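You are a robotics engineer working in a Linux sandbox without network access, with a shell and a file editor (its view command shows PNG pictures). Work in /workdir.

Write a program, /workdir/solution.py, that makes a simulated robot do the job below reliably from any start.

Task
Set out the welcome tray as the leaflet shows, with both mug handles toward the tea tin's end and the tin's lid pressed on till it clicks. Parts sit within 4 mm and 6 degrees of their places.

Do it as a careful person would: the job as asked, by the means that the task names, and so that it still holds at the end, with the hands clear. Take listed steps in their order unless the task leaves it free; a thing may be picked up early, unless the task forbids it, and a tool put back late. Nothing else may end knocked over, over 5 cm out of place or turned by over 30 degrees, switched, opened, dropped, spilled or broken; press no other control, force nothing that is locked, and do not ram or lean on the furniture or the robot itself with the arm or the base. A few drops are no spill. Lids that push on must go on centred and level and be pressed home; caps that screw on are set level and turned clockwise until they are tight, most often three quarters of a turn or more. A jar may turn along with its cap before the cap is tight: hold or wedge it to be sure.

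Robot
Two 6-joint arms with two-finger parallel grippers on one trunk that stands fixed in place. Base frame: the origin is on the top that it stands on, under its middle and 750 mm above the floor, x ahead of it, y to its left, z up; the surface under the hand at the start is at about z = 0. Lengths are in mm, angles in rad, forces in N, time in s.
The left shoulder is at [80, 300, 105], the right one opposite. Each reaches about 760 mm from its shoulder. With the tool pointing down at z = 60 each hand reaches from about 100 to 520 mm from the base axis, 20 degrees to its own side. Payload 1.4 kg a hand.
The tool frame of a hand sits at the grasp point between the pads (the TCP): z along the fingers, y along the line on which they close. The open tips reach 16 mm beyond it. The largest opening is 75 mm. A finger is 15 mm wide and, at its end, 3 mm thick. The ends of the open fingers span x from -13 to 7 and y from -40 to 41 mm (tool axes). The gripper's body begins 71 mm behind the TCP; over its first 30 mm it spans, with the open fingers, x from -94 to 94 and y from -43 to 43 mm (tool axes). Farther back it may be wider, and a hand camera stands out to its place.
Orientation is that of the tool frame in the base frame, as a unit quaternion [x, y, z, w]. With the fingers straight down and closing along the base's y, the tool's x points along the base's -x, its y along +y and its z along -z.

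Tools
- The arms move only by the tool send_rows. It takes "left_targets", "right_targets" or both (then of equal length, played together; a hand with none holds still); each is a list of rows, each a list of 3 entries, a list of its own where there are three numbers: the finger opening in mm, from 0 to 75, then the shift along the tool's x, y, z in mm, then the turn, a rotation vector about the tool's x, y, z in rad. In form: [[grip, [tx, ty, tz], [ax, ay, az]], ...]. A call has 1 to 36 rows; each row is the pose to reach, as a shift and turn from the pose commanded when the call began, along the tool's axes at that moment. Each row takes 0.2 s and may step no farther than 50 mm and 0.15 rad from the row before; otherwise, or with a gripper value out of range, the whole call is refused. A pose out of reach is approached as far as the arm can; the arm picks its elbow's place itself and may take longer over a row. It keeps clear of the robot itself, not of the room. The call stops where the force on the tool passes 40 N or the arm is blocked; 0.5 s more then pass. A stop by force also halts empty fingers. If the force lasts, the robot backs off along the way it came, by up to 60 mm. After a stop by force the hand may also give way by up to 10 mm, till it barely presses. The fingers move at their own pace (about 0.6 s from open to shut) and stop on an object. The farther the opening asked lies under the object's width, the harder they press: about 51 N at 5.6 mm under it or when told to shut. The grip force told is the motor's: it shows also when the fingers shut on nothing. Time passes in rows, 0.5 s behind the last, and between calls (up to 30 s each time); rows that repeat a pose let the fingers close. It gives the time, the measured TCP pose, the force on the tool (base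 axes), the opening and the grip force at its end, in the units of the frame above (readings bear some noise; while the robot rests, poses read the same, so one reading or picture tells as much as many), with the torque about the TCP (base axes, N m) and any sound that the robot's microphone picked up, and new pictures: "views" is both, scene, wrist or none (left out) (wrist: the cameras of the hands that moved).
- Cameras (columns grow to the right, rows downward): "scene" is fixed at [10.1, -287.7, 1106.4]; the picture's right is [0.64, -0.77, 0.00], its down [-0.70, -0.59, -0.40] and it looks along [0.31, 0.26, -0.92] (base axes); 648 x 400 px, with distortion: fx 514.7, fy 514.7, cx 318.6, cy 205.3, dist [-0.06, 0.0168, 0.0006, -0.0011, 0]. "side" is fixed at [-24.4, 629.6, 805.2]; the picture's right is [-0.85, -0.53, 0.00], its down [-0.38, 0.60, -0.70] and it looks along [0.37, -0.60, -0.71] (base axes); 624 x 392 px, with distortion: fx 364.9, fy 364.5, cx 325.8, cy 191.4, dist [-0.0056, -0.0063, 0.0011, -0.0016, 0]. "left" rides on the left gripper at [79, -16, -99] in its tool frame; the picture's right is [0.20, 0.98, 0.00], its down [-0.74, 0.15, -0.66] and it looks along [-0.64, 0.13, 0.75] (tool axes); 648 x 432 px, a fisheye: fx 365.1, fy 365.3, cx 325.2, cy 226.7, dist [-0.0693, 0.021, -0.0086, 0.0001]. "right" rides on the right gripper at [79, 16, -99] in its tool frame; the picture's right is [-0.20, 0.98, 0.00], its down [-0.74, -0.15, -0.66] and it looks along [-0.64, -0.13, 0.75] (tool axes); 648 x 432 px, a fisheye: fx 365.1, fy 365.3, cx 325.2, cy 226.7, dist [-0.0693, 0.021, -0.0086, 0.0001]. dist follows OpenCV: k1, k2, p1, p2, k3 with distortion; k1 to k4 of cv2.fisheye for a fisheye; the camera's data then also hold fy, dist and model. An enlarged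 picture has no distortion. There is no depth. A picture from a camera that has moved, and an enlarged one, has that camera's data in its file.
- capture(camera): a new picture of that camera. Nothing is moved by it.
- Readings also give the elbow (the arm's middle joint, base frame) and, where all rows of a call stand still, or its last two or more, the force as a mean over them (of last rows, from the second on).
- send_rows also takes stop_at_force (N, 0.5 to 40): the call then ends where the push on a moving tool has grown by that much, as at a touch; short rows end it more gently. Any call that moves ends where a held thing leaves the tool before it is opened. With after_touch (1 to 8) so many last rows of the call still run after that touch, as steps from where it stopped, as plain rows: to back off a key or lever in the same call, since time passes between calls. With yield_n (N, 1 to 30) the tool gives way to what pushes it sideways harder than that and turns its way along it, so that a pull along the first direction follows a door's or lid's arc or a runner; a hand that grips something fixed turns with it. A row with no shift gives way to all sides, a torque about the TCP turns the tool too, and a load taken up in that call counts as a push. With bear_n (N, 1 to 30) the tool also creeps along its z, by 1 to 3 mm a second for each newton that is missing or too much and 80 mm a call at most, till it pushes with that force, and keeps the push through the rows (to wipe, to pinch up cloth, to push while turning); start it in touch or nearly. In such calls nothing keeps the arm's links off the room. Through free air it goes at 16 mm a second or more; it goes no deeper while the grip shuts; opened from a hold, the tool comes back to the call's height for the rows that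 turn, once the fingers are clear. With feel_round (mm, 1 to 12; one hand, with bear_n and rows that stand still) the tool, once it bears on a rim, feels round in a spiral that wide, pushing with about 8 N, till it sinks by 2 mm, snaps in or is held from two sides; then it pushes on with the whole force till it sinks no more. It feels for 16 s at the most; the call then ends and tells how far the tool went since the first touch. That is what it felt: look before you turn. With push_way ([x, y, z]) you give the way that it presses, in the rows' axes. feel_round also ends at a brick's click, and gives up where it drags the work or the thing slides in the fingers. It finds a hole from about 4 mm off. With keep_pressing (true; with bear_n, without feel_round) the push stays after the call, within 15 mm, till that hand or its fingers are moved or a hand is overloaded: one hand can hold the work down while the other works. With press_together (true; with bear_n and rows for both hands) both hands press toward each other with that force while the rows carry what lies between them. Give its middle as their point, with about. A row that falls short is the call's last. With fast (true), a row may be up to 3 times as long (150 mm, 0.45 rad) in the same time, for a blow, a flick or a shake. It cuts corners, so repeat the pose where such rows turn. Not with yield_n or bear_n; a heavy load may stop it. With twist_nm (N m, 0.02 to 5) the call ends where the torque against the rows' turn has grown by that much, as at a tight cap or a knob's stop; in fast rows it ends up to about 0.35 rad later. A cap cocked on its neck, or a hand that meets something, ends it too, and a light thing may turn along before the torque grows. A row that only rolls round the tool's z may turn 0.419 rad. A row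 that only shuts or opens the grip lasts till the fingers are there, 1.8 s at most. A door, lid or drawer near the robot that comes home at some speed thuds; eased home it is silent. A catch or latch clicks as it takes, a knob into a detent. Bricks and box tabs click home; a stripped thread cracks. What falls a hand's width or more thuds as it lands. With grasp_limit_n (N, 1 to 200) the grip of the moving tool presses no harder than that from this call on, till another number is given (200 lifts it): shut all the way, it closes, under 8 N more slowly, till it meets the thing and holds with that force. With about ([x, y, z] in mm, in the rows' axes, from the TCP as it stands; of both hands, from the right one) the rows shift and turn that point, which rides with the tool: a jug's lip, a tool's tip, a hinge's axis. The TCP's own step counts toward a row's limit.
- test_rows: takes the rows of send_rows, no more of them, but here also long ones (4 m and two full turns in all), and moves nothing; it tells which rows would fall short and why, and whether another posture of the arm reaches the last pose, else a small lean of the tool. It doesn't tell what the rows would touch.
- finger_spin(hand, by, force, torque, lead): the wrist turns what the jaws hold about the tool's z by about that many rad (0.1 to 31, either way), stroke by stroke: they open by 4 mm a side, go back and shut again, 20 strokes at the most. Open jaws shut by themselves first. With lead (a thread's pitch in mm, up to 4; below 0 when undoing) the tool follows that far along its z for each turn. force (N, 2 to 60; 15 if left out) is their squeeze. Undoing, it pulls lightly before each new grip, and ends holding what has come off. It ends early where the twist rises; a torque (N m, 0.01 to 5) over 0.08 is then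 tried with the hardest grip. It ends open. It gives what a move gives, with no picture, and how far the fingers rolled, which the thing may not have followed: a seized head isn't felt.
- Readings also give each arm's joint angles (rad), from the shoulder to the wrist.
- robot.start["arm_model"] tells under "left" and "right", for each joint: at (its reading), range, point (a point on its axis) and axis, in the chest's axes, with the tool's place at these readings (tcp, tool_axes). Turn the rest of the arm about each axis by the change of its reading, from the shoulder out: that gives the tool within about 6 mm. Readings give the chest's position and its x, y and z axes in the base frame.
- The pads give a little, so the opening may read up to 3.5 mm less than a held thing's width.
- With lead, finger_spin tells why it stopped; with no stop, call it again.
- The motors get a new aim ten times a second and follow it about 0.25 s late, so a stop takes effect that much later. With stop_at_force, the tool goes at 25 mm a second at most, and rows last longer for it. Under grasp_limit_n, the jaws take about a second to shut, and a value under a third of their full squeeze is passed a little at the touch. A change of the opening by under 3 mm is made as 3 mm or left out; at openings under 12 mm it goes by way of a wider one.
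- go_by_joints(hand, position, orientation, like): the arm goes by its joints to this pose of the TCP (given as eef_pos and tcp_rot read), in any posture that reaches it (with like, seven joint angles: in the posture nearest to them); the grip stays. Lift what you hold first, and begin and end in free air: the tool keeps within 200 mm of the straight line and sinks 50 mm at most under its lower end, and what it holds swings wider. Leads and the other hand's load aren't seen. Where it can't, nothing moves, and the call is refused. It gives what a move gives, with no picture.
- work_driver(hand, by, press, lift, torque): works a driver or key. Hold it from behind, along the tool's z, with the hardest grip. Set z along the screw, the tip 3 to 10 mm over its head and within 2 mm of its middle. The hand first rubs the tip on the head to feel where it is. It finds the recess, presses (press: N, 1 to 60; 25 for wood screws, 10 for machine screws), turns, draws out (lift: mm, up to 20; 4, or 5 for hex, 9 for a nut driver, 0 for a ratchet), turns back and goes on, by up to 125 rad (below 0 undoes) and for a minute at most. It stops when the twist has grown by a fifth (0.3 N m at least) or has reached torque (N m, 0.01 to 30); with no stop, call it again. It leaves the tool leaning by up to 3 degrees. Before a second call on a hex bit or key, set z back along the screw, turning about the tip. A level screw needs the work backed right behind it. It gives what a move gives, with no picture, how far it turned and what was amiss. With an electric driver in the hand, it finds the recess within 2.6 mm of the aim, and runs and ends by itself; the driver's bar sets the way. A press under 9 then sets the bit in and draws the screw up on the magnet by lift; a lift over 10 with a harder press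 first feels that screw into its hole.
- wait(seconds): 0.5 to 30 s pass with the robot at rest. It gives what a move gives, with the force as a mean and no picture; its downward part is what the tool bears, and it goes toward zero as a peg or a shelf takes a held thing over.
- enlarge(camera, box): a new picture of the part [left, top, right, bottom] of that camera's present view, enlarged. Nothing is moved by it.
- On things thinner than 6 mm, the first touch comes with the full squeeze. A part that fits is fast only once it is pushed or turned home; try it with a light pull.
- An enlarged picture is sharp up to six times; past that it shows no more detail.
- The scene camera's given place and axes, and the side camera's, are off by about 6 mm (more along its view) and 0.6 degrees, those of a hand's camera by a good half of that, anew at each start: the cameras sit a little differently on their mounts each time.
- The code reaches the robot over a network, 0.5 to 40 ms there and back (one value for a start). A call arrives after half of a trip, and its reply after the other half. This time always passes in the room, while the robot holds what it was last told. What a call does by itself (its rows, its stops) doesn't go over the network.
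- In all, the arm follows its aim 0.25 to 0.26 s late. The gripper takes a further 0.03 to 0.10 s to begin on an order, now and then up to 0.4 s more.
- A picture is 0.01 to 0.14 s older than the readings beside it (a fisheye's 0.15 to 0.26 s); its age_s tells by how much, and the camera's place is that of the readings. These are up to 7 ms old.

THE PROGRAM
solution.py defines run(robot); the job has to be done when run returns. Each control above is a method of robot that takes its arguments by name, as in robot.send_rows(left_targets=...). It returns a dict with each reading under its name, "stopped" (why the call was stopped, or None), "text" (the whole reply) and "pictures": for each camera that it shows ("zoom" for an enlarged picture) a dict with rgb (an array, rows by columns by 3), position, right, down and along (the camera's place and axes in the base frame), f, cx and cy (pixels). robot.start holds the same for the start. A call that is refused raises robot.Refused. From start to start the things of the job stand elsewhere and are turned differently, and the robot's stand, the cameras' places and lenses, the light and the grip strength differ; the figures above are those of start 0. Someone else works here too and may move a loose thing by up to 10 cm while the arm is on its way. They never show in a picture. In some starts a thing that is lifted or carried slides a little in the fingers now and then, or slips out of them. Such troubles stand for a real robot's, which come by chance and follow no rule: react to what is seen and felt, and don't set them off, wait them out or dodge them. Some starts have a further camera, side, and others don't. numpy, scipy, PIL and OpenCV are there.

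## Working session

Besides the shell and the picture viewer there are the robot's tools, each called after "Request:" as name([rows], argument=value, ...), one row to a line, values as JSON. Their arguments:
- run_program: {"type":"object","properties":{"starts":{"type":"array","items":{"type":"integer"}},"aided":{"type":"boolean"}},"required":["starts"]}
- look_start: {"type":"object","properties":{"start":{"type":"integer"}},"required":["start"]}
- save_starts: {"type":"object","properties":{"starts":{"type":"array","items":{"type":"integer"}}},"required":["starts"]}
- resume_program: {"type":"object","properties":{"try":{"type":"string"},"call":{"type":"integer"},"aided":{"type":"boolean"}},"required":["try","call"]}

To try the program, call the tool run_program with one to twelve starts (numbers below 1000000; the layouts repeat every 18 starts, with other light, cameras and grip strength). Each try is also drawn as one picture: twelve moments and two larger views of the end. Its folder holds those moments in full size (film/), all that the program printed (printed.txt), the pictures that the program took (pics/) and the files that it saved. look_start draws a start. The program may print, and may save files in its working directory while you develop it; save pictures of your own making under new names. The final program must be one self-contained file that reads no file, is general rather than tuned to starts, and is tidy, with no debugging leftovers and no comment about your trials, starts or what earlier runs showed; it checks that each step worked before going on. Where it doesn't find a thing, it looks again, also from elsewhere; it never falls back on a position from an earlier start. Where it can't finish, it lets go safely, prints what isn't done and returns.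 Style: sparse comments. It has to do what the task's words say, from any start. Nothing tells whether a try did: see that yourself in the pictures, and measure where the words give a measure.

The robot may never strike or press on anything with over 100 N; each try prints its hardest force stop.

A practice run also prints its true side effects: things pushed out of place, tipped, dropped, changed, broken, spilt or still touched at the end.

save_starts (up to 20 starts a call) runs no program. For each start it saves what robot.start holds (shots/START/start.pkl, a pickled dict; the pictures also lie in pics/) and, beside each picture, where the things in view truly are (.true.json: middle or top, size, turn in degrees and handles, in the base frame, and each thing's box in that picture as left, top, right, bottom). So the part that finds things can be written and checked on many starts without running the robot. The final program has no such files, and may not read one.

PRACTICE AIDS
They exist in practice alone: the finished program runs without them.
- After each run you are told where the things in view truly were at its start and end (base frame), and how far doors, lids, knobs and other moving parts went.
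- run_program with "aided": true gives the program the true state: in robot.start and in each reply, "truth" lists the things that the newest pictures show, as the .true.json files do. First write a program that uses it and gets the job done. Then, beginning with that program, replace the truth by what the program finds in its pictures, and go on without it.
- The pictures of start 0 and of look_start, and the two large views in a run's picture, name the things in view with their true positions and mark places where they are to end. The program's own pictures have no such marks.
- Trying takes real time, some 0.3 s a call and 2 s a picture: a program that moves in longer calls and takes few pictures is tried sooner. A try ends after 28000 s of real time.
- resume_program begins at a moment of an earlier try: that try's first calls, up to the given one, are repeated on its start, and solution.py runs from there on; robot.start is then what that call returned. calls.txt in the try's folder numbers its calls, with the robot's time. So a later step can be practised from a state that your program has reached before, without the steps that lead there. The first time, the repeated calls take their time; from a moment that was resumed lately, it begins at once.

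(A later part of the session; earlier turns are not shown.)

```bash
cd /workdir && cat src/c_sight.py
```

```text
# ---------------------------------------------------------------- estimation

class Filter:
    """An iterated Kalman filter. Functions of the state take a batch of states."""

    def __init__(self):
        self.x, self.P = np.zeros(0), np.zeros((0, 0))

    def add(self, sigmas):
        span = slice(len(self.x), len(self.x) + len(sigmas))
        self.x, self.P = np.pad(self.x, (0, len(sigmas))), np.pad(self.P, (0, len(sigmas)))
        self.loosen(span, sigmas)
        return span

    def loosen(self, span, sigmas, keep=1.0):
        self.x[span] *= keep
        self.P[span] *= keep
        self.P[:, span] *= keep
        self.P[span, span] += np.diag(np.square(sigmas))

    def linearise(self, f, x):
        values = f(np.vstack([x, x + 1e-4 * np.eye(len(x))]))
        return values[0], (values[1:] - values[0]).T / 1e-4

    def update(self, f, noise):
        """Takes in that f(state) is zero but for noise of this covariance."""
        x = self.x
        for _ in range(2):
            value, J = self.linearise(f, x)
            gain = np.linalg.solve(J @ self.P @ J.T + noise, J @ self.P).T
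            x = self.x + gain @ (J @ (x - self.x) - value)
        P = self.P - gain @ J @ self.P
        self.x, self.P = x, (P + P.T) / 2


def doubt(mm, degrees):
    return np.r_[np.ones(3) * mm, np.ones(3) * degrees * DEG]


class Thing:
    """Anything with an estimated pose. It rides on its parent: a hand, or the thing it sits in."""

    def __init__(self, kalman, kind, shape=None):
        self.kalman, self.kind, self.shape = kalman, kind, shape
        self.span, self.anchor, self.parent, self.known = kalman.add(np.zeros(6)), np.eye(4), None, False

    def pose(self, x=None):
        x = self.kalman.x if x is None else x
        T = self.anchor @ screw(x[..., self.span])
        return T if self.parent is None else self.parent.pose(x) @ T

    def put(self, pose, sigmas, parent=None):
        self.parent, self.known = parent, True
        self.anchor = pose if parent is None else inverse(parent.pose()) @ pose
        self.loosen(sigmas, 0)

    def loosen(self, sigmas, keep=1.0):
        spin = not (self.shape and self.shape.symmetric)
        self.kalman.loosen(self.span, sigmas * [1, 1, 1, 1, 1, spin], keep)

    def shake(self, about, sigmas):
        """Allows for shifts along and turns round the axes of the pose about."""
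        T = inverse(self.pose()) @ about
        R = T[:3, :3]
        A = np.block([[R, np.cross(T[:3, 3], R.T).T], [0 * R, R]]) * sigmas
        A[5] *= not self.shape.symmetric
        self.kalman.P[self.span, self.span] += A @ A.T

    def middle(self):
        return apply(self.pose(), self.shape.middle)

    def rides_on(self, other):
        return self is other or (isinstance(self.parent, Thing) and self.parent.rides_on(other)) \
            or self.parent is other


# ---------------------------------------------------------------- pictures

COLOURS = {'red': (0, 17, .36, 1), 'wood': (18, 22, .2, 1), 'pine': (38, 12, .2, .7), 'green': (135, 36, .25, 1),
           'teal': (182, 20, .36, 1), 'grey': (0, 999, -1, .27)}     # hue, its leeway, least and most saturation


def picture_pose(picture):
    u, _, v = np.linalg.svd(np.column_stack([picture['right'], picture['down'], picture['along']]))
    return frame(u @ v, picture['position'])


def lookup(image, pixels):
    flat = pixels.reshape(-1, 2).astype(np.float32)
    padded = np.pad(flat, ((0, -len(flat) % 1024), (0, 0))).reshape(-1, 1024, 2)
    values = cv2.remap(image, padded, None, cv2.INTER_LINEAR).reshape(padded.size // 2, -1)
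    return values[:len(flat)].reshape(pixels.shape[:-1] + image.shape[2:])


class Lens:
    def __init__(self, picture):
        self.f = np.array([picture['f'], picture.get('fy', picture['f'])], float)
        self.c = np.array([picture['cx'], picture['cy']], float)
        self.fisheye = picture.get('model') == 'fisheye'
        self.k = np.array(picture.get('dist', np.zeros(5)), float)
        self.size = np.array(picture['rgb'].shape[1::-1])

    def project(self, points):
        x, y, z, k = points[..., 0], points[..., 1], points[..., 2], self.k
        if self.fisheye:
            r = np.hypot(x, y) + 1e-9
            t = np.arctan2(r, z)
            s = np.minimum(t * t, 1.6)
            g = t * (1 + s * (k[0] + s * (k[1] + s * (k[2] + s * k[3])))) / r
            u, v = x * g, y * g
        else:
            x, y = x / np.maximum(z, 1e-3), y / np.maximum(z, 1e-3)
            s = np.minimum(x * x + y * y, 2)
            g = 1 + s * (k[0] + s * (k[1] + s * k[4]))
            u, v = x * g + 2 * k[2] * x * y + k[3] * (s + 2 * x * x), y * g + k[2] * (s + 2 * y * y) + 2 * k[3] * x * y
        return np.stack([u, v], -1) * self.f + self.c

    def rays(self, pixels):
        K = np.array([[self.f[0], 0, self.c[0]], [0, self.f[1], self.c[1]], [0, 0, 1]])
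        undistort = cv2.fisheye.undistortPoints if self.fisheye else cv2.undistortPoints
        return unit(np.c_[undistort(pixels[:, None].astype(float), K, self.k)[:, 0], np.ones(len(pixels))])

    def shows(self, pixels, border=4):
        return ((pixels > border) & (pixels < self.size - 1 - border)).all(-1)


class View(Lens):
    """A picture, with the camera that took it and the postures of the arms at that time."""

    def __init__(self, picture, camera, postures):
        super().__init__(picture)
        self.camera, self.postures, self.frozen = camera, postures, None
        self.rgb = np.ascontiguousarray(picture['rgb'], np.uint8)
        lab = cv2.GaussianBlur(cv2.cvtColor(self.rgb / np.float32(255), cv2.COLOR_RGB2Lab), (0, 0), 0.7)
        self.gx, self.gy = cv2.Scharr(lab, -1, 1, 0) / 32, cv2.Scharr(lab, -1, 0, 1) / 32
        self.maps = {}

    def pose(self, x=None):
        return self.camera.pose(x) if self.frozen is None else self.frozen

    def grain(self, blur, pixels):
        """The direction of the edges as cosine and sine of its double angle, blurred by so many pixels."""
        level = int(round(2 * np.log2(np.clip(blur, 0.7, 60))))
        sigma, step = 2 ** (level / 2), 2 ** max(level // 2, 0)
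        if 'grain' not in self.maps:
            xx, yy, xy = (np.einsum('ijk,ijk->ij', *pair) for pair in ((self.gx,) * 2, (self.gy,) * 2, (self.gx, self.gy)))
            self.maps['grain'] = np.dstack([xx - yy, 2 * xy]) / (xx + yy + 4)[..., None]
        if level not in self.maps:
            self.maps[level] = cv2.GaussianBlur(self.maps['grain'], (0, 0), sigma)[::step, ::step].copy()
        return lookup(self.maps[level], pixels / step)

    def colour(self, name, pixels):
        if name not in self.maps:
            hue, leeway_, least, most = COLOURS[name]
            h, s, _ = cv2.split(cv2.cvtColor(cv2.GaussianBlur(self.rgb / np.float32(255), (0, 0), 1), cv2.COLOR_RGB2HSV))
            inside = np.minimum((leeway_ - np.abs((h - hue + 180) % 360 - 180)) / 8,
                                np.minimum(s - least, most + 0.05 - s) / 0.1)
            self.maps[name] = (np.clip(inside + 0.5, 0, 1) * 255).astype(np.uint8)
        return lookup(self.maps[name], pixels) / 255

    def robot_hides(self, points):
        eye = self.pose()[:3, 3]
        return np.any([arm.hides(points, eye, *posture) for arm, posture in self.postures.items()], 0)

    def free(self, pixels):
        """Which pixels are in the picture and not covered by the robot."""
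        if 'free' not in self.maps:
            cells = np.ceil(self.size / 6).astype(int)
            far = apply(self.pose(), 3000 * self.rays(6 * grid(range(cells[0]), range(cells[1])) + 2.5))
            self.maps['free'] = (~self.robot_hides(far)).reshape(cells).T.astype(np.float32)
        return lookup(self.maps['free'], (pixels - 2.5) / 6) > 0.7


def alignment(grain, tangents):
    x, y = tangents[..., 0], tangents[..., 1]
    return -(grain[..., 0] * (x * x - y * y) + grain[..., 1] * 2 * x * y) / (x * x + y * y + 1e-9)


class Sight:
    """The visible edges of one thing in one view. Its errors are a screw in the thing's own frame."""

    def __init__(self, view, thing, others):
        self.view, self.thing, self.camera = view, thing, view.pose()
        self.others = [(o.shape, inverse(o.pose())) for o in others if o is not thing]
        self.expected = inverse(self.camera) @ thing.pose()
        self.sample(np.zeros(6))

    def sample(self, error):
        T = self.expected @ screw(error)
        rows = self.thing.shape.edges(inverse(T)[:3, 3])
        rows = rows[self.view.shows(self.view.project(apply(T, rows[:, :3])))]
        if len(rows) and self.thing.shape is not OPEN_JAWS:
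            points, eye = apply(self.camera @ T, rows[:, :3]), self.camera[:3, 3]
            hidden = self.view.robot_hides(points)
            for shape, back in self.others:
                local, source = apply(back, points), apply(back, eye)
                if norm(np.cross(shape.middle - local, unit(source - local)), axis=1).min() < shape.reach:
                    hidden |= shape.hides(local, source)
            rows = rows[~hidden]
        self.rows = rows
        self.lay(error)

    def lay(self, error):
        T, points = self.expected @ screw(error), self.rows[:, :3]
        pixels = self.view.project(apply(T, points + 0.05 * np.eye(4, 3, -1)[:, None]))
        slopes = (pixels[1:] - pixels[0]).transpose(1, 2, 0) / 0.05
        self.pixels, self.tangents = pixels[0], np.einsum('nij,nj->ni', slopes, self.rows[:, 3:6])
        self.normals = unit(self.tangents[:, ::-1] * [-1, 1])
        self.weights = self.rows[:, 6] * np.minimum(norm(self.tangents, axis=1) / 4, 1)
        self.motion = np.concatenate([slopes, np.cross(points[:, None], slopes)], 2)
        self.across = np.einsum('ni,nij->nj', self.normals, self.motion)

    def match(self, sigma):
        """For each edge point the offset to the nearest like edge in the picture, and how good that is."""
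        d = np.arange(-np.ceil(2.5 * sigma) - 1, np.ceil(2.5 * sigma) + 1.1, 0.5)
        pixels = self.pixels[:, None] + self.normals[:, None] * d[:, None]
        gx, gy, (nx, ny) = lookup(self.view.gx, pixels), lookup(self.view.gy, pixels), self.normals.T[..., None, None]
        a, b = ((gx * nx + gy * ny) ** 2).sum(-1), ((gx * ny - gy * nx) ** 2).sum(-1)
        g = np.sqrt(a)
        good = np.clip((a - 4 * b) / (a + b + 1), 0, 1) * np.sqrt(np.minimum(g / 4, 1))
        good *= np.exp(-0.5 * (d / sigma) ** 2)
        good[:, 1:-1] *= (g[:, 1:-1] >= g[:, :-2]) & (g[:, 1:-1] > g[:, 2:])
        i, j = np.arange(len(g)), good[:, 1:-1].argmax(1) + 1
        bow = np.minimum(g[i, j - 1] - 2 * g[i, j] + g[i, j + 1], -1e-6)
        return d[j] + np.clip(0.25 * (g[i, j - 1] - g[i, j + 1]) / bow, -0.5, 0.5), good[i, j]

    def gap(self, x):
        return unscrew(inverse(self.expected) @ inverse(self.view.pose(x)) @ self.thing.pose(x))

    def noise(self):
        """What the shape's own inexactness leaves open, most along the line of sight."""
        sight = inverse(self.expected)[:3, 3] - self.thing.shape.middle
        noise = np.diag(np.square(doubt(0.25, 15 / self.thing.shape.reach)))
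        noise[:3, :3] += np.outer(sight, sight) * (0.3 / self.thing.shape.reach) ** 2
        return noise if self.view.frozen is None else noise + np.diag(np.square(doubt(1.2, 0.3)))


class Fit:
    """Fits a thing to its edges in some views, within what the filter thinks possible."""

    def __init__(self, thing, views, others):
        self.kalman, self.quality, self.support = thing.kalman, 0.0, 0.0
        self.sights = [s for s in (Sight(v, thing, others) for v in views) if s.weights.sum() > 12]
        if not self.sights:
            return
        self.spans = [slice(6 * k, 6 * k + 6) for k in range(len(self.sights))]
        J = self.kalman.linearise(self.gaps, self.kalman.x)[1]
        self.noise = block_diag(*[s.noise() for s in self.sights])
        self.prior = J @ self.kalman.P @ J.T + self.noise
        self.stiffness = np.linalg.inv(self.prior)
        _, self.quality, self.support, self.error, self.H, self.g = max(
            (self.refine(e) for e in self.guesses()), key=lambda result: result[0])

    def gaps(self, x):
        return np.concatenate([s.gap(x) for s in self.sights], -1)

    def guesses(self):
        """A random search from coarse to fine where the thing may be more than a few pixels off."""
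        metric = block_diag(*[s.across.T @ s.across / len(s.across) for s in self.sights]) / len(self.sights)
        spread = np.sqrt(np.trace(metric @ self.prior))
        best = np.zeros((1, len(metric)))
        if spread < 2.5:
            return best
        picks = [rng.choice(len(s.weights), 40 + 160 // len(self.sights), p=s.weights / s.weights.sum())
                 for s in self.sights]
        blur, cover, count = max(spread / 6, 2), self.prior * 1.5, 2500
        while blur > 0.9:
            errors = best[rng.integers(len(best), size=count)]
            errors = np.vstack([best, errors + rng.normal(size=errors.shape) @ np.linalg.cholesky(cover).T])
            score = -0.002 / blur * ((errors @ self.stiffness) * errors).sum(1)
            for s, span, k in zip(self.sights, self.spans, picks):
                pixels = s.pixels[k] + (errors[:, span] @ s.motion[k].reshape(-1, 6).T).reshape(len(errors), -1, 2)
                score += alignment(s.view.grain(blur, pixels), s.tangents[k]).mean(1) / len(self.sights)
            best = errors[np.argsort(-score)[:30]]
            cover, count = np.linalg.inv(self.stiffness * 4 + metric * 4 / blur ** 2), 900
            blur *= 0.65
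        chosen = [best[0]]
        for e in [np.zeros(len(metric)), *best]:
            if len(chosen) < 3 and all((e - c) @ metric @ (e - c) > 4 for c in chosen):
                chosen.append(e)
        return chosen

    def refine(self, error):
        for step, sigma in enumerate((2.5, 2, 1.5, 1.2, 1, 1)):
            H, g, found, total = np.zeros_like(self.prior), np.zeros(len(error)), 0, 0
            for s, span in zip(self.sights, self.spans):
                s.sample(error[span]) if step in (0, 3) and error.any() else s.lay(error[span])
                if len(s.rows):
                    offset, good = s.match(sigma)
                    w = s.weights * good / (0.5 + 0.5 * sigma ** 2)
                    H[span, span] = s.across.T @ (s.across * w[:, None])
                    g[span] = s.across.T @ (w * offset) + H[span, span] @ error[span]
                    found, total = found + s.weights @ good, total + s.weights.sum()
            error = np.linalg.solve(H + self.stiffness, g)
        quality = found / (total + 5)
        return quality - 0.002 * error @ self.stiffness @ error / len(self.sights), quality, total, error, H, g

    def commit(self):
        strengths, axes = np.linalg.eigh(self.H)
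        keep = strengths > 1e-4
        L = np.sqrt(strengths[keep])[:, None] * axes[:, keep].T
        seen = axes[:, keep].T @ self.g / np.sqrt(strengths[keep])
        self.kalman.update(lambda x: self.gaps(x) @ L.T - seen, np.eye(len(L)) + L @ self.noise @ L.T)


def rate(shape, poses, views, blur=None):
    """How well each pose fits the colours, or with a blur (mm) the edges, over all views that show it."""
    total, count = np.zeros(len(poses)), np.full(len(poses), 0.3)
    for view in views:
        camera = view.pose()
        middles = apply(inverse(camera) @ poses, shape.middle)
        inside = np.nonzero(view.shows(view.project(middles), -60))[0]
        if not len(inside):
            continue
        facing, kinds = shape.sketch(poses[inside], camera[:3, 3])
        T = inverse(camera) @ facing
        if blur is None:
            pixels = [view.project(apply(T, points)) for _, points in shape.paint]
            values = np.hstack([view.colour(name, p) for (name, _), p in zip(shape.paint, pixels)])
            pixels = np.hstack(pixels)
        else:
            rows = shape.sketches[kinds]
            pixels = view.project(apply(T, rows[..., :3]))
            tangents = view.project(apply(T, rows[..., :3] + unit(rows[..., 3:]))) - pixels
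            width = blur * view.f[0] / np.median(norm(middles[inside], axis=1))
            values = alignment(view.grain(width, pixels), tangents) * np.sqrt(max(width, 1))
        free = view.free(pixels)
        total[inside] += (values * free).mean(1)
        count[inside] += free.mean(1)
    return total / count


def search(shape, views, area, rests, taken=()):
    """Likely poses of a shape whose middle is within area (x and y from, x and y to), the best first."""
    step = 6 if shape.round else 14
    centred, found = shift(*-shape.middle), []
    spots = grid(np.arange(area[0], area[2], step), np.arange(area[1], area[3], step))
    for rest in rests:
        yaws = np.zeros(1) if shape.round and rest is UPRIGHT else np.arange(0, 360, 12 if shape.round else 6) * DEG
        base = turn(Z, yaws) @ frame(rest[:3, :3], [0, 0, apply(rest, shape.middle)[2]]) @ centred
        sparse = spots if len(yaws) == 1 else spots[rng.random(len(spots)) < 0.5]
        at = shift(*sparse.T, 6 if shape.round else 0)
        at = at[rate(shape, at @ base[0], views) > 0.1]
        poses = (at[:, None] @ base).reshape(-1, 4, 4)
        for other in taken:
            poses = poses[other.shape.distance(apply(inverse(other.pose()) @ poses, shape.middle)) > shape.size.min() / 3 + 60 * (not shape.round)]
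        paint = rate(shape, poses, views)
        order = np.argsort(-paint)[:8000]
        order = order[paint[order] > 0.3]
        if not len(order):
            continue
        poses = poses[order]
        poses = distinct(shape, poses[np.argsort(-paint[order] * rate(shape, poses, views, step * 0.45))[:1500]], 10)
        wobble = np.array([1, 1, 0.8, 2 / shape.reach, 2 / shape.reach, 0]) if shape.round else \
            np.array([1, 1, 0, 0, 0, 1 / shape.reach])
        for blur in step * np.array([0.45, 0.33, 0.25, 0.17]):
            d = rng.normal(size=(len(poses), 100, 6)) * wobble * blur * (np.arange(100) > 0)[:, None]
            middles = shift(*apply(poses, shape.middle).T)[:, None]
            tries = (middles @ screw(d) @ inverse(middles) @ poses[:, None]).reshape(-1, 4, 4)
            score = (rate(shape, tries, views) * rate(shape, tries, views, blur)).reshape(len(poses), -1)
            poses = tries.reshape(len(poses), -1, 4, 4)[np.arange(len(poses)), score.argmax(1)]
        found += zip(score.max(1), poses)
    return distinct(shape, np.array([T for _, T in sorted(found, key=lambda f: -f[0])]).reshape(-1, 4, 4), 8, 10)


def distinct(shape, poses, count, apart=16):
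    marks = apply(poses, shape.middle + np.diag(shape.size / 2)[2:] if shape.round else shape.middle + np.diag(shape.size / 4))
    marks = np.concatenate([marks, apply(poses, shape.middle)[:, None]], 1)
    chosen, left = [], np.ones(len(poses), bool)
    while left.any() and len(chosen) < count:
        chosen.append(left.argmax())
        left &= norm(marks - marks[chosen[-1]], axis=-1).max(1) > apart
    return poses[chosen]
```

```bash
cd /workdir && cat src/d_arm.py src/e_cell.py
```

```text
# ---------------------------------------------------------------- the arms

STIFFNESS = np.array([80, 80, 80, 10, 10, 10.0])                   # N m per rad
FRICTION = np.array([2, 4, 4, 2.5, 3, 3.5]) / 1000                  # rad by which a joint stops short
SLACK = doubt(0.8, 0.2)
GRAVITY = np.array([0, 0, -1.0])


class Arm:
    """An arm whose true pose follows from its readings, joint offsets, sag, stand and a drifting slack."""

    def __init__(self, name, kalman, start):
        self.name, self.side, self.kalman = name, 1 if name == 'left' else -1, kalman
        self.offsets = kalman.add(np.array([1, 1, 1, 2.5, 2, 2]) * DEG)
        self.give = kalman.add(np.array([0, 0.1, 0.15, 0.6, 0.6, 0.3]) * DEG)
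        self.stand, self.slack = kalman.add([6, 6, 4]), kalman.add(SLACK)
        self.held, self.hold, self.weight, self.views = None, None, 0.0, []
        self.read(start)
        self.aim, self.target, self.grip = self.q, self.q, 75
        self.lead, self.way, self.force, self.spot = np.zeros(6), np.zeros(6), np.zeros(3), np.array([0, 0, 10.0])
        self.exit = None
        self.lens, self.camera, self.jaws = Lens(start['pictures'][name]), Thing(kalman, name), Thing(kalman, 'jaws', OPEN_JAWS)
        mount = inverse(links(self.side, self.q)[-1]) @ picture_pose(start['pictures'][name])
        self.camera.put(self.pose() @ mount, doubt(3.5, 0.3), self)
        self.jaws.put(self.pose(), doubt(0, 0), self)
        stick = np.linspace([-5, mount[1, 3], -108], mount[:3, 3] + [3, 0, -4], 6)
        self.balls = np.vstack([np.c_[stick, [9, 9, 9, 9, 9, 19]], [(-44, 0, -120, 34), (-44, 0, -166, 42)]])

    def read(self, reply):
        rotation = Rotation.from_quat(reply[self.name + '_tcp_rot']).as_matrix()
        self.q = joints(self.side, frame(rotation, reply[self.name + '_eef_pos']))
        self.width = reply[self.name + '_width']

    def holds(self):
        return abs(self.width - self.hold.width + 1) < 6

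    def frames(self, q, x=None):
        x = self.kalman.x if x is None else x
        F = links(self.side, q)
        sag = torques(F, apply(F[6], np.array([-44, 0, -110.0])), 7 * GRAVITY) \
            + torques(F, F[6][..., :3, 3], self.weight * GRAVITY) \
            + torques(F, F[3][..., :3, 3], 11 * GRAVITY)
        stand = shift(*np.moveaxis(x[..., self.stand], -1, 0))
        F = [stand @ T for T in links(self.side, q + x[..., self.offsets] + x[..., self.give] * sag)]
        return F[:6] + [F[6] @ screw(x[..., self.slack])]

    def pose(self, x=None):
        return self.frames(self.q, x)[6]

    def solve(self, T):
        """The joint readings at which the tool truly is at T."""
        q = target = joints(self.side, T)
        for _ in range(2):
            q = q + target - joints(self.side, self.frames(q)[6])
        return np.where(leeway(target)[..., None] > -0.1, q, target)

    def spheres(self, F):
        """Centres and radii of balls that cover the arm up to the palm."""
        bones = [(F[1], [(0, 0, z, 45) for z in (0, 65, 130, 195, 264)]),
                 (F[2], [(-60, 0, z, 40) for z in (20, 75, 130, 185, 245)]), (F[3], [(0, 0, 40, 40)]), (F[6], self.balls)]
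        bones = [(T, np.array(rows, float)) for T, rows in bones]
        return np.concatenate([apply(T, b[:, :3]) for T, b in bones], -2), np.concatenate([b[:, 3] for _, b in bones])

    def bulk(self, q, opening):
        """Balls and points that cover the whole arm and its fingers."""
        F = self.frames(q)
        centres, radii = self.spheres(F)
        finger = FINGER_SKIN + [0, opening / 2, 0]
        hand = np.vstack([PALM_BALLS[:, :3], finger, finger * [1, -1, 1]])
        return np.concatenate([centres, apply(F[6], hand)], -2), np.r_[radii, PALM_BALLS[:, 3], np.zeros(2 * len(finger))]

    def hides(self, points, eye, q, opening):
        F = self.frames(q)
        lengths = norm(eye - points, axis=1)
        rays = (eye - points) / lengths[:, None]
        centres, radii = self.spheres(F)
        outside = norm(centres - eye, axis=1) > radii + 15
        to = centres[outside] - points[:, None]
        along = np.clip((to * rays[:, None]).sum(-1), 0, lengths[:, None])
        hidden = (norm(to - along[..., None] * rays[:, None], axis=-1) < radii[outside]).any(1)
        points, rays = apply(inverse(F[6]), points), rays @ F[6][:3, :3]
        hidden |= hull_hides(PALM, points, rays, lengths, 2)
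        for flip, planes in itertools.product(([1, 1, 1], [1, -1, 1]), FINGER_HULLS):
            hidden |= hull_hides(planes, points * flip - [0, opening / 2, 0], rays * flip, lengths, 1.5)
        return hidden

    def moved(self, by):
        """Pictures taken so far keep their place, and the slack is partly new."""
        keep = np.exp(-by / 0.4)
        self.kalman.loosen(self.slack, SLACK * np.sqrt(1.06 - keep ** 2), keep)

    def freeze(self):
        for view in self.views:
            view.frozen = view.pose()
        self.views = []

    def correct(self, goal):
        """A joint that has gone too far gets friction's share the other way; one that is short gets more lead."""
        wanted, short = goal - self.q, self.target - self.q
        back = (wanted * self.way < 0) & (np.abs(wanted) > 0.001)
        self.lead = np.clip(self.lead + np.where(back, 0.5, 0.9) * short, -0.08, 0.08)
        self.way = np.where(back, 0.6 * np.sign(wanted), self.way)

    def rows(self, path, forces):
        """Rows that take the readings along path, against friction, while the tool's spot exerts these forces."""
        rows, back, last = [], inverse(links(self.side, self.aim)[6]), self.target
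        for q, force in zip(path, forces):
            self.way = np.clip(self.way + (q - last) / 0.0015, -1, 1)
            F = links(self.side, q)
            self.aim = q + self.lead + FRICTION * self.way + torques(F, apply(F[6], self.spot), force) / STIFFNESS
            d = unscrew(back @ links(self.side, self.aim)[6])
            rows.append([float(self.grip), d[:3].tolist(), d[3:].tolist()])
            last = q
        self.target, self.force = last, forces[-1]
        return rows


# ---------------------------------------------------------------- moving and looking

TABLE = (90, -600, 600, 600)
MAST = Shape(solids=[drum(50, 0, 700, 50, 0)], lines=outline(1, 1, 0))
FAR = 60.0
MARGIN = 20.0
LOW_FLOOR, HIGH_FLOOR = 25, 185          # how low an arm may travel with all things known, and without


def between(a, b, side, mm, rad):
    """Joint readings from a to b, in steps of at most so many mm and rad at the tool."""
    T = links(side, np.linspace(a, b, 6))[6]
    d = unscrew(inverse(T[:-1]) @ T[1:])
    count = max(norm(d[:, :3], axis=1).max() * 5 / mm, norm(d[:, 3:], axis=1).max() * 5 / rad, np.abs(b - a).max() / rad)
    return np.linspace(a, b, int(count) + 2)[1:]


class Cell:
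    """The robot and what it knows of the table."""

    def __init__(self, robot):
        self.robot, self.kalman = robot, Filter()
        self.arms = [Arm(name, self.kalman, robot.start) for name in ('left', 'right')]
        self.scene = Thing(self.kalman, 'scene')
        self.scene.put(picture_pose(robot.start['pictures']['scene']), doubt(5, 0.5))
        self.scene_lens = Lens(robot.start['pictures']['scene'])
        self.things, self.clicks = [], 0
        self.floor = HIGH_FLOOR

    def new(self, kind):
        self.things.append(Thing(self.kalman, kind, SHAPES[kind]))
        return self.things[-1]

    def known(self):
        return [t for t in self.things if t.known]

    def other(self, arm):
        return self.arms[arm is self.arms[0]]

    # -- moving

    def hear(self, reply):
        for arm in self.arms:
            arm.read(reply)
        self.clicks += any(word in str(reply.get('heard')) for word in ('snap', 'click'))
        return reply

    def drive(self, arm, path, force=None):
        """Moves through the joint readings in path, while the force that the tool exerts goes over to force."""
        force = arm.force if force is None else force
        path = np.vstack([path] + [path[-1]] * max(int(norm(force - arm.force) / 2) + 1 - len(path), 0))
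        forces = np.linspace(arm.force, force, len(path) + 1)[1:]
        path, forces, before = np.vstack([path, path[-1]]), np.vstack([forces, force]), arm.q
        arm.freeze()
        for k in range(0, len(path), 36):
            rows = arm.rows(path[k:k + 36], forces[k:k + 36])
            reply = self.hear(self.robot.send_rows(**{arm.name + '_targets': rows}))
            if reply['stopped']:
                arm.aim, arm.target = arm.q + arm.aim - arm.target, arm.q
                break
        arm.moved(np.abs(arm.q - before).max())
        if reply['stopped']:
            raise Trouble(f'the {arm.name} arm was stopped: {reply["stopped"]}')

    def glide(self, arm, goal, step=10, force=None):
        """A straight move of the tool to a pose."""
        start = arm.frames(arm.target)[6]
        d = unscrew(inverse(start) @ goal)
        count = int(max(norm(d[:3]) / step, norm(d[3:]) / 0.05)) + 1
        path = arm.solve(start @ screw(np.linspace(0, d, count + 1)[1:]))
        if leeway(path).min() < min(0, leeway(arm.target)) - 0.02:
            raise Trouble(f'out of the {arm.name} arm\'s reach')
        self.drive(arm, path, force)

    def settle(self, arm, goal, within=0.8):
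        """Takes out what friction and load leave between the readings and a pose in free air."""
        for k in range(6):
            d = unscrew(inverse(goal) @ arm.pose())
            d[:3] += np.cross(d[3:], arm.spot if arm.held is None else arm.held.anchor[:3, 3])
            off = norm(goal[:3, :3] @ d[:3] * [1, 1, 0.6])
            if max(off, norm(d[3:]) / DEG) < within * (1 + k / 6):
                break
            arm.correct(arm.solve(goal))
            self.glide(arm, goal)
        note('settle', k, round(off, 1), round(norm(d[3:]) / DEG, 1))

    def set_grip(self, arm, opening):
        arm.grip = opening
        self.drive(arm, np.tile(arm.target, (3, 1)))

    def bulk(self, arm, q, opening=None, carried=None):
        points, radii = arm.bulk(q, arm.width if opening is None else opening)
        if carried is None and arm.held is not None:
            carried = arm.frames(q)[6] @ inverse(arm.pose()) @ arm.held.pose(), arm.held.shape
        if carried is not None:
            skin = apply(carried[0], carried[1].skin)
            skin = np.broadcast_to(skin, points.shape[:-2] + skin.shape[-2:])
            points, radii = np.concatenate([points, skin], -2), np.r_[radii, np.zeros(skin.shape[-2])]
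        return points, radii

    def gaps(self, arm, bulk, skip=(), others=None):
        """For each posture the distances to the floor, the mast, the other arm and every thing."""
        points, radii = bulk
        columns = [(points[:, 4:, 2] - radii[4:]).min(1) - self.floor, (MAST.distance(points) - radii).min(1)]
        centres, sizes = self.bulk(self.other(arm), self.other(arm).q) if others is None else others
        keep = np.unique(centres // 22, axis=0, return_index=True)[1] if len(centres) else []
        columns.append(np.full(len(points), FAR))
        for size in np.unique(sizes[keep]):
            d = cKDTree(centres[keep][sizes[keep] == size]).query(points, distance_upper_bound=170)[0]
            columns[-1] = np.minimum(columns[-1], (d - radii).min(1) - size - 20)
        for thing in self.known():
            if thing not in skip and not thing.rides_on(arm):
                local = apply(inverse(thing.pose()), points)
                near = (np.abs(local - thing.shape.middle) < thing.shape.size / 2 + FAR + 45).all(-1)
                d = np.full(near.shape, FAR)
                d[near] = thing.shape.distance(local[near]) - np.broadcast_to(radii, near.shape)[near]
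                columns.append(d.min(1))
        return np.minimum(np.stack(columns, 1), FAR)

    def route(self, arm, goal):
        """Joint readings that lead to goal with room all round: two random trees grow till they meet."""
        ends, opening = np.array([arm.target, goal]), max(arm.width, arm.grip)
        end_gaps, end_poses = self.gaps(arm, self.bulk(arm, ends, opening)), arm.frames(ends)[6]
        load = np.eye(4) if arm.held is None else inverse(arm.pose()) @ arm.held.pose()
        steepest = np.pi if arm.held is None else lean(end_poses @ load).max() + 0.45
        margin = MARGIN

        def clear(q):
            T = arm.frames(q)[6]
            away = norm(T[:, None, :3, 3] - end_poses[:, :3, 3], axis=-1)[..., None]
            need = np.minimum(margin, (end_gaps - 1.5 + margin / 80 * np.maximum(away - 15, 0)).min(1))
            return (self.gaps(arm, self.bulk(arm, q, opening)) > need).all(1) & (lean(T @ load) <= steepest) \
                & (leeway(q) > min(0.03, *leeway(ends)) - 1e-6)

        def link(a, b):
            path = between(a, b, arm.side, 12, 0.07)
            return clear(path[len(path) // 8::max(len(path) // 4, 1)]).all() and clear(path).all()

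        def shorten(path):
            path = np.vstack([np.linspace(a, b, 3, endpoint=False) for a, b in zip(path, path[1:])] + [path[-1]])
            kept = [0]
            while kept[-1] < len(path) - 1:
                later = range(len(path) - 1, kept[-1] + 1, -1)
                kept.append(next((k for k in later if link(path[kept[-1]], path[k])), kept[-1] + 1))
            return path[kept]

        trees, tried = [[[end]] for end in ends], set()
        for step in range(50):
            margin = MARGIN if step < 20 else MARGIN / 2
            tips = [np.array([branch[-1] for branch in tree]) for tree in trees]
            spans = norm(tips[0][:, None] - tips[1], axis=-1)
            pairs = [divmod(k, len(tips[1])) for k in np.argsort(spans, None)[:len(tried) + 6]]
            for i, j in [pair for pair in pairs if pair not in tried][:6]:
                tried.add((i, j))
                if link(tips[0][i], tips[1][j]):
                    path = np.array(trees[0][i] + trees[1][j][::-1])
                    return path[1:] if len(path) == 2 else shorten(shorten(path)[::-1])[-2::-1]
            T = arm.frames(ends[0] + np.clip(rng.uniform(-0.4, 1.4, (200, 1)), 0, 1) * (ends[1] - ends[0]))[6]
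            size = rng.uniform(0.1, 1, (200, 1))
            aims = arm.solve(shift(*((rng.normal(size=(200, 3)) * [80, 80, 60] + [-40, 0, 130]) * size).T)
                             @ T @ screw(rng.normal(size=(200, 6)) * size * [0, 0, 0, 0.25, 0.3, 0.3]))
            aims, mine = np.vstack([aims[leeway(aims) > 0.05][:20], tips[1 - step % 2][-4:]]), step % 2
            nearest = norm(aims[:, None] - tips[mine], axis=-1).argmin(1)
            way = aims - tips[mine][nearest]
            way /= np.maximum(np.abs(way).max(1, keepdims=True) / 0.45, 1)
            Q = tips[mine][nearest, None] + way[:, None] * np.linspace(0, 1, 15)[1:, None]
            for k, q, count in zip(nearest, Q, clear(Q.reshape(-1, 6)).reshape(len(Q), -1).cumprod(1).sum(1)):
                if count > 2:
                    trees[mine].append(trees[mine][k] + [q[count - 1]])
        raise Trouble(f'no free way for the {arm.name} arm')

    def travel(self, arm, goal):
        mm, rad = (30, 0.11) if arm.held is None else (20, 0.08)
        path, last = [], arm.target
        for q in self.route(arm, goal):
            leg = between(last, q, arm.side, mm, rad)
            path += [last + (leg[0] - last) * 0.3, *leg[:-1], q - (leg[0] - last) * 0.3, q]
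            last = q
        self.drive(arm, np.array(path))

    # -- looking

    def view(self, picture, camera):
        return View(picture, camera, {arm: (arm.q, arm.width) for arm in self.arms})

    def look(self, *arms):
        self.hear(self.robot.wait(seconds=0.5))
        views = []
        for arm in arms:
            views.append(self.view(self.robot.capture(camera=arm.name)['pictures'][arm.name], arm.camera))
            arm.views.append(views[-1])
        return views

    def overlook(self, area):
        """An enlarged picture of an area from the scene camera."""
        corners = apply(inverse(self.scene.pose()), box((*area[:2], 0), (*area[2:], 100)))
        pixels = np.clip(self.scene_lens.project(corners), 0, self.scene_lens.size)
        low, high = pixels.min(0).astype(int), pixels.max(0).astype(int)
        if (high - low).min() < 30:
            return []
        return [self.view(self.robot.enlarge(camera='scene', box=[*low.tolist(), *high.tolist()])['pictures']['zoom'], self.scene)]

    def track(self, thing, views, least=0.36):
        """Updates a thing's pose. True if it was seen, False if it is not there, None if it is out of sight."""
        fit = Fit(thing, views, self.known())
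        if fit.quality > least:
            fit.commit()
            return True
        return False if fit.support > 30 else None

    def viewpoint(self, arm, targets, distance, elevation, unlike=(), others=None, blocker=None):
        """Joint readings from which the hand's camera sees the target points, if possible from a new side."""
        n, centre = 10000, targets.mean(0)
        azimuth, height = rng.uniform(-np.pi, np.pi, n), rng.uniform(*elevation, n) * DEG
        C = shift(*centre) @ turn(Z, azimuth) @ turn(Y, np.pi / 2 + height) @ shift(z=-rng.uniform(*distance, n)) \
            @ turn(Z, np.pi / 2 + rng.normal(0, 0.6, n)) @ turn(X, -rng.uniform(0.1, 0.35, n)) @ turn(Y, rng.normal(0, 0.2, n))
        mount = inverse(arm.pose()) @ arm.camera.pose()
        Q = np.vstack([arm.target, arm.solve(C @ inverse(mount))])
        Q = Q[(leeway(Q) > 0.08) & (np.abs(Q[:, 4]) < 0.8) & (np.abs(Q[:, 5]) < 1.6)][:500]
        if not len(Q):
            return []
        points, radii = self.bulk(arm, Q, 75)
        Q = Q[(self.gaps(arm, (points, radii), others=others).min(1) > MARGIN + 8)
              & ((np.abs(points[..., :2]) + radii[:, None]).max(1) < [540, 600]).all(1)]
        C = arm.frames(Q)[6] @ mount
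        away = norm(C[:, :3, 3] - centre, axis=1)
        inside = arm.lens.shows(arm.lens.project(apply(inverse(C), targets)), 12)
        cost = 0.25 * np.abs(Q - arm.target).max(1) + np.abs(Q[:, 4:]) @ [0.4, 0.15] + away / 400 + np.maximum(distance[0] - away, 0) / 30 \
            + np.maximum(np.sin(elevation[0] * DEG) - (C[:, 2, 3] - centre[2]) / away, 0) * 10
        for eye in unlike:
            cost += 1.5 * np.maximum(unit(C[:, :3, 3] - centre) @ unit(eye - centre) - 0.6, 0) / 0.4
        best = []
        for k in np.argsort(cost - 4 * inside.mean(1))[:40]:
            eye = C[k, :3, 3]
            seen = inside[k] & ~arm.hides(targets, eye, Q[k], arm.width)
            seen &= ~self.other(arm).hides(targets, eye, *(blocker or (self.other(arm).q, self.other(arm).width)))
            for thing in self.known():
                back = inverse(thing.pose())
                if thing.shape.round and thing.shape.distance(apply(back, centre)) > 10:
                    seen &= ~thing.shape.hides(apply(back, targets), apply(back, eye))
            best.append((cost[k] - 4 * seen.mean(), k))
        return [Q[k] for _, k in sorted(best)[:4]]

    def go_and_see(self, arm, *where, **how):
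        for q in self.viewpoint(arm, *where, **how):
            if np.abs(q - arm.target).max() < 1e-6:
                return True
            try:
                self.travel(arm, q)
                return True
            except Trouble as trouble:
                print(trouble)
        return False

    def find(self, things, views, area, rests=None):
        """Looks for these things of one kind in the views and takes the best fits."""
        shape = things[0].shape
        for thing in things:
            thing.known = False
        taken = [t for t in self.known() if t.shape.round == shape.round]
        rated, probe = [], things[0]
        for pose in search(shape, views, area, rests or shape.rests, taken):
            pose = self.with_handle(probe, pose, views) if shape.tube is not None else pose
            probe.put(pose, self.first_doubt(probe, pose))
            fit = Fit(probe, views, self.known())
            if fit.quality > 0.3:
                fitted = pose @ screw(fit.error.reshape(-1, 6).mean(0))
                rated.append((fit.quality * min(rate(shape, fitted[None], views)[0] / 0.55, 1), pose, fitted))
        probe.known = False
        for thing in things:
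            for score, pose, fitted in sorted(rated, key=lambda r: -r[0]):
                peers = [t for t in self.known() if t.shape.round == shape.round]
                core = apply(fitted, shape.middle + (shape.skin - shape.middle) * 0.7)
                core = np.vstack([core, (core + core.mean(0)) / 2])
                if score > 0.4 and all(t.shape.distance(apply(inverse(t.pose()), core)).min() > 1 for t in peers):
                    thing.put(pose, self.first_doubt(thing, pose))
                    thing.known = bool(self.track(thing, views))
                    if thing.known:
                        self.rest(thing)
                        break
        return all(t.known for t in things)

    @staticmethod
    def first_doubt(thing, pose):
        if thing.shape.round:
            return doubt(4, min(250 / thing.shape.reach, 8))
        return np.array([8, 8, 0.3, 0.001, 0.001, 0.04]) if lean(pose) < 0.1 else doubt(10, 3)

    def with_handle(self, thing, pose, views):
        """The pose turned about its axis to where the handle shows."""
        poses, scores = pose @ turn(Z, np.arange(40) * 9 * DEG), []
        for T in poses:
            thing.put(T, doubt(0, 0))
            scores.append(0)
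            for view in views:
                s = Sight(view, thing, ())
                part = s.rows[:, 0] > 36
                if part.any():
                    scores[-1] += s.weights[part] @ (s.match(2)[1][part] - 0.3)
        return poses[np.argmax(scores)]

    def rest(self, thing):
        """A thing that stands about level on the table, a board or the tray does so exactly."""
        T, level = thing.pose(), 0
        for base in self.known():
            if base.kind in TOPS and (np.abs((inverse(base.pose()) @ T)[:2, 3]) < base.shape.size[:2] / 2).all():
                level = TOPS[base.kind]
        if thing.shape.round and thing.parent is None and lean(T) < 4 * DEG and abs(T[2, 3] - level) < 6:
            self.kalman.update(lambda x: thing.pose(x)[..., [0, 1, 2], [2, 2, 3]] - [0, 0, level], np.diag([1e-5, 1e-5, 1]))
```

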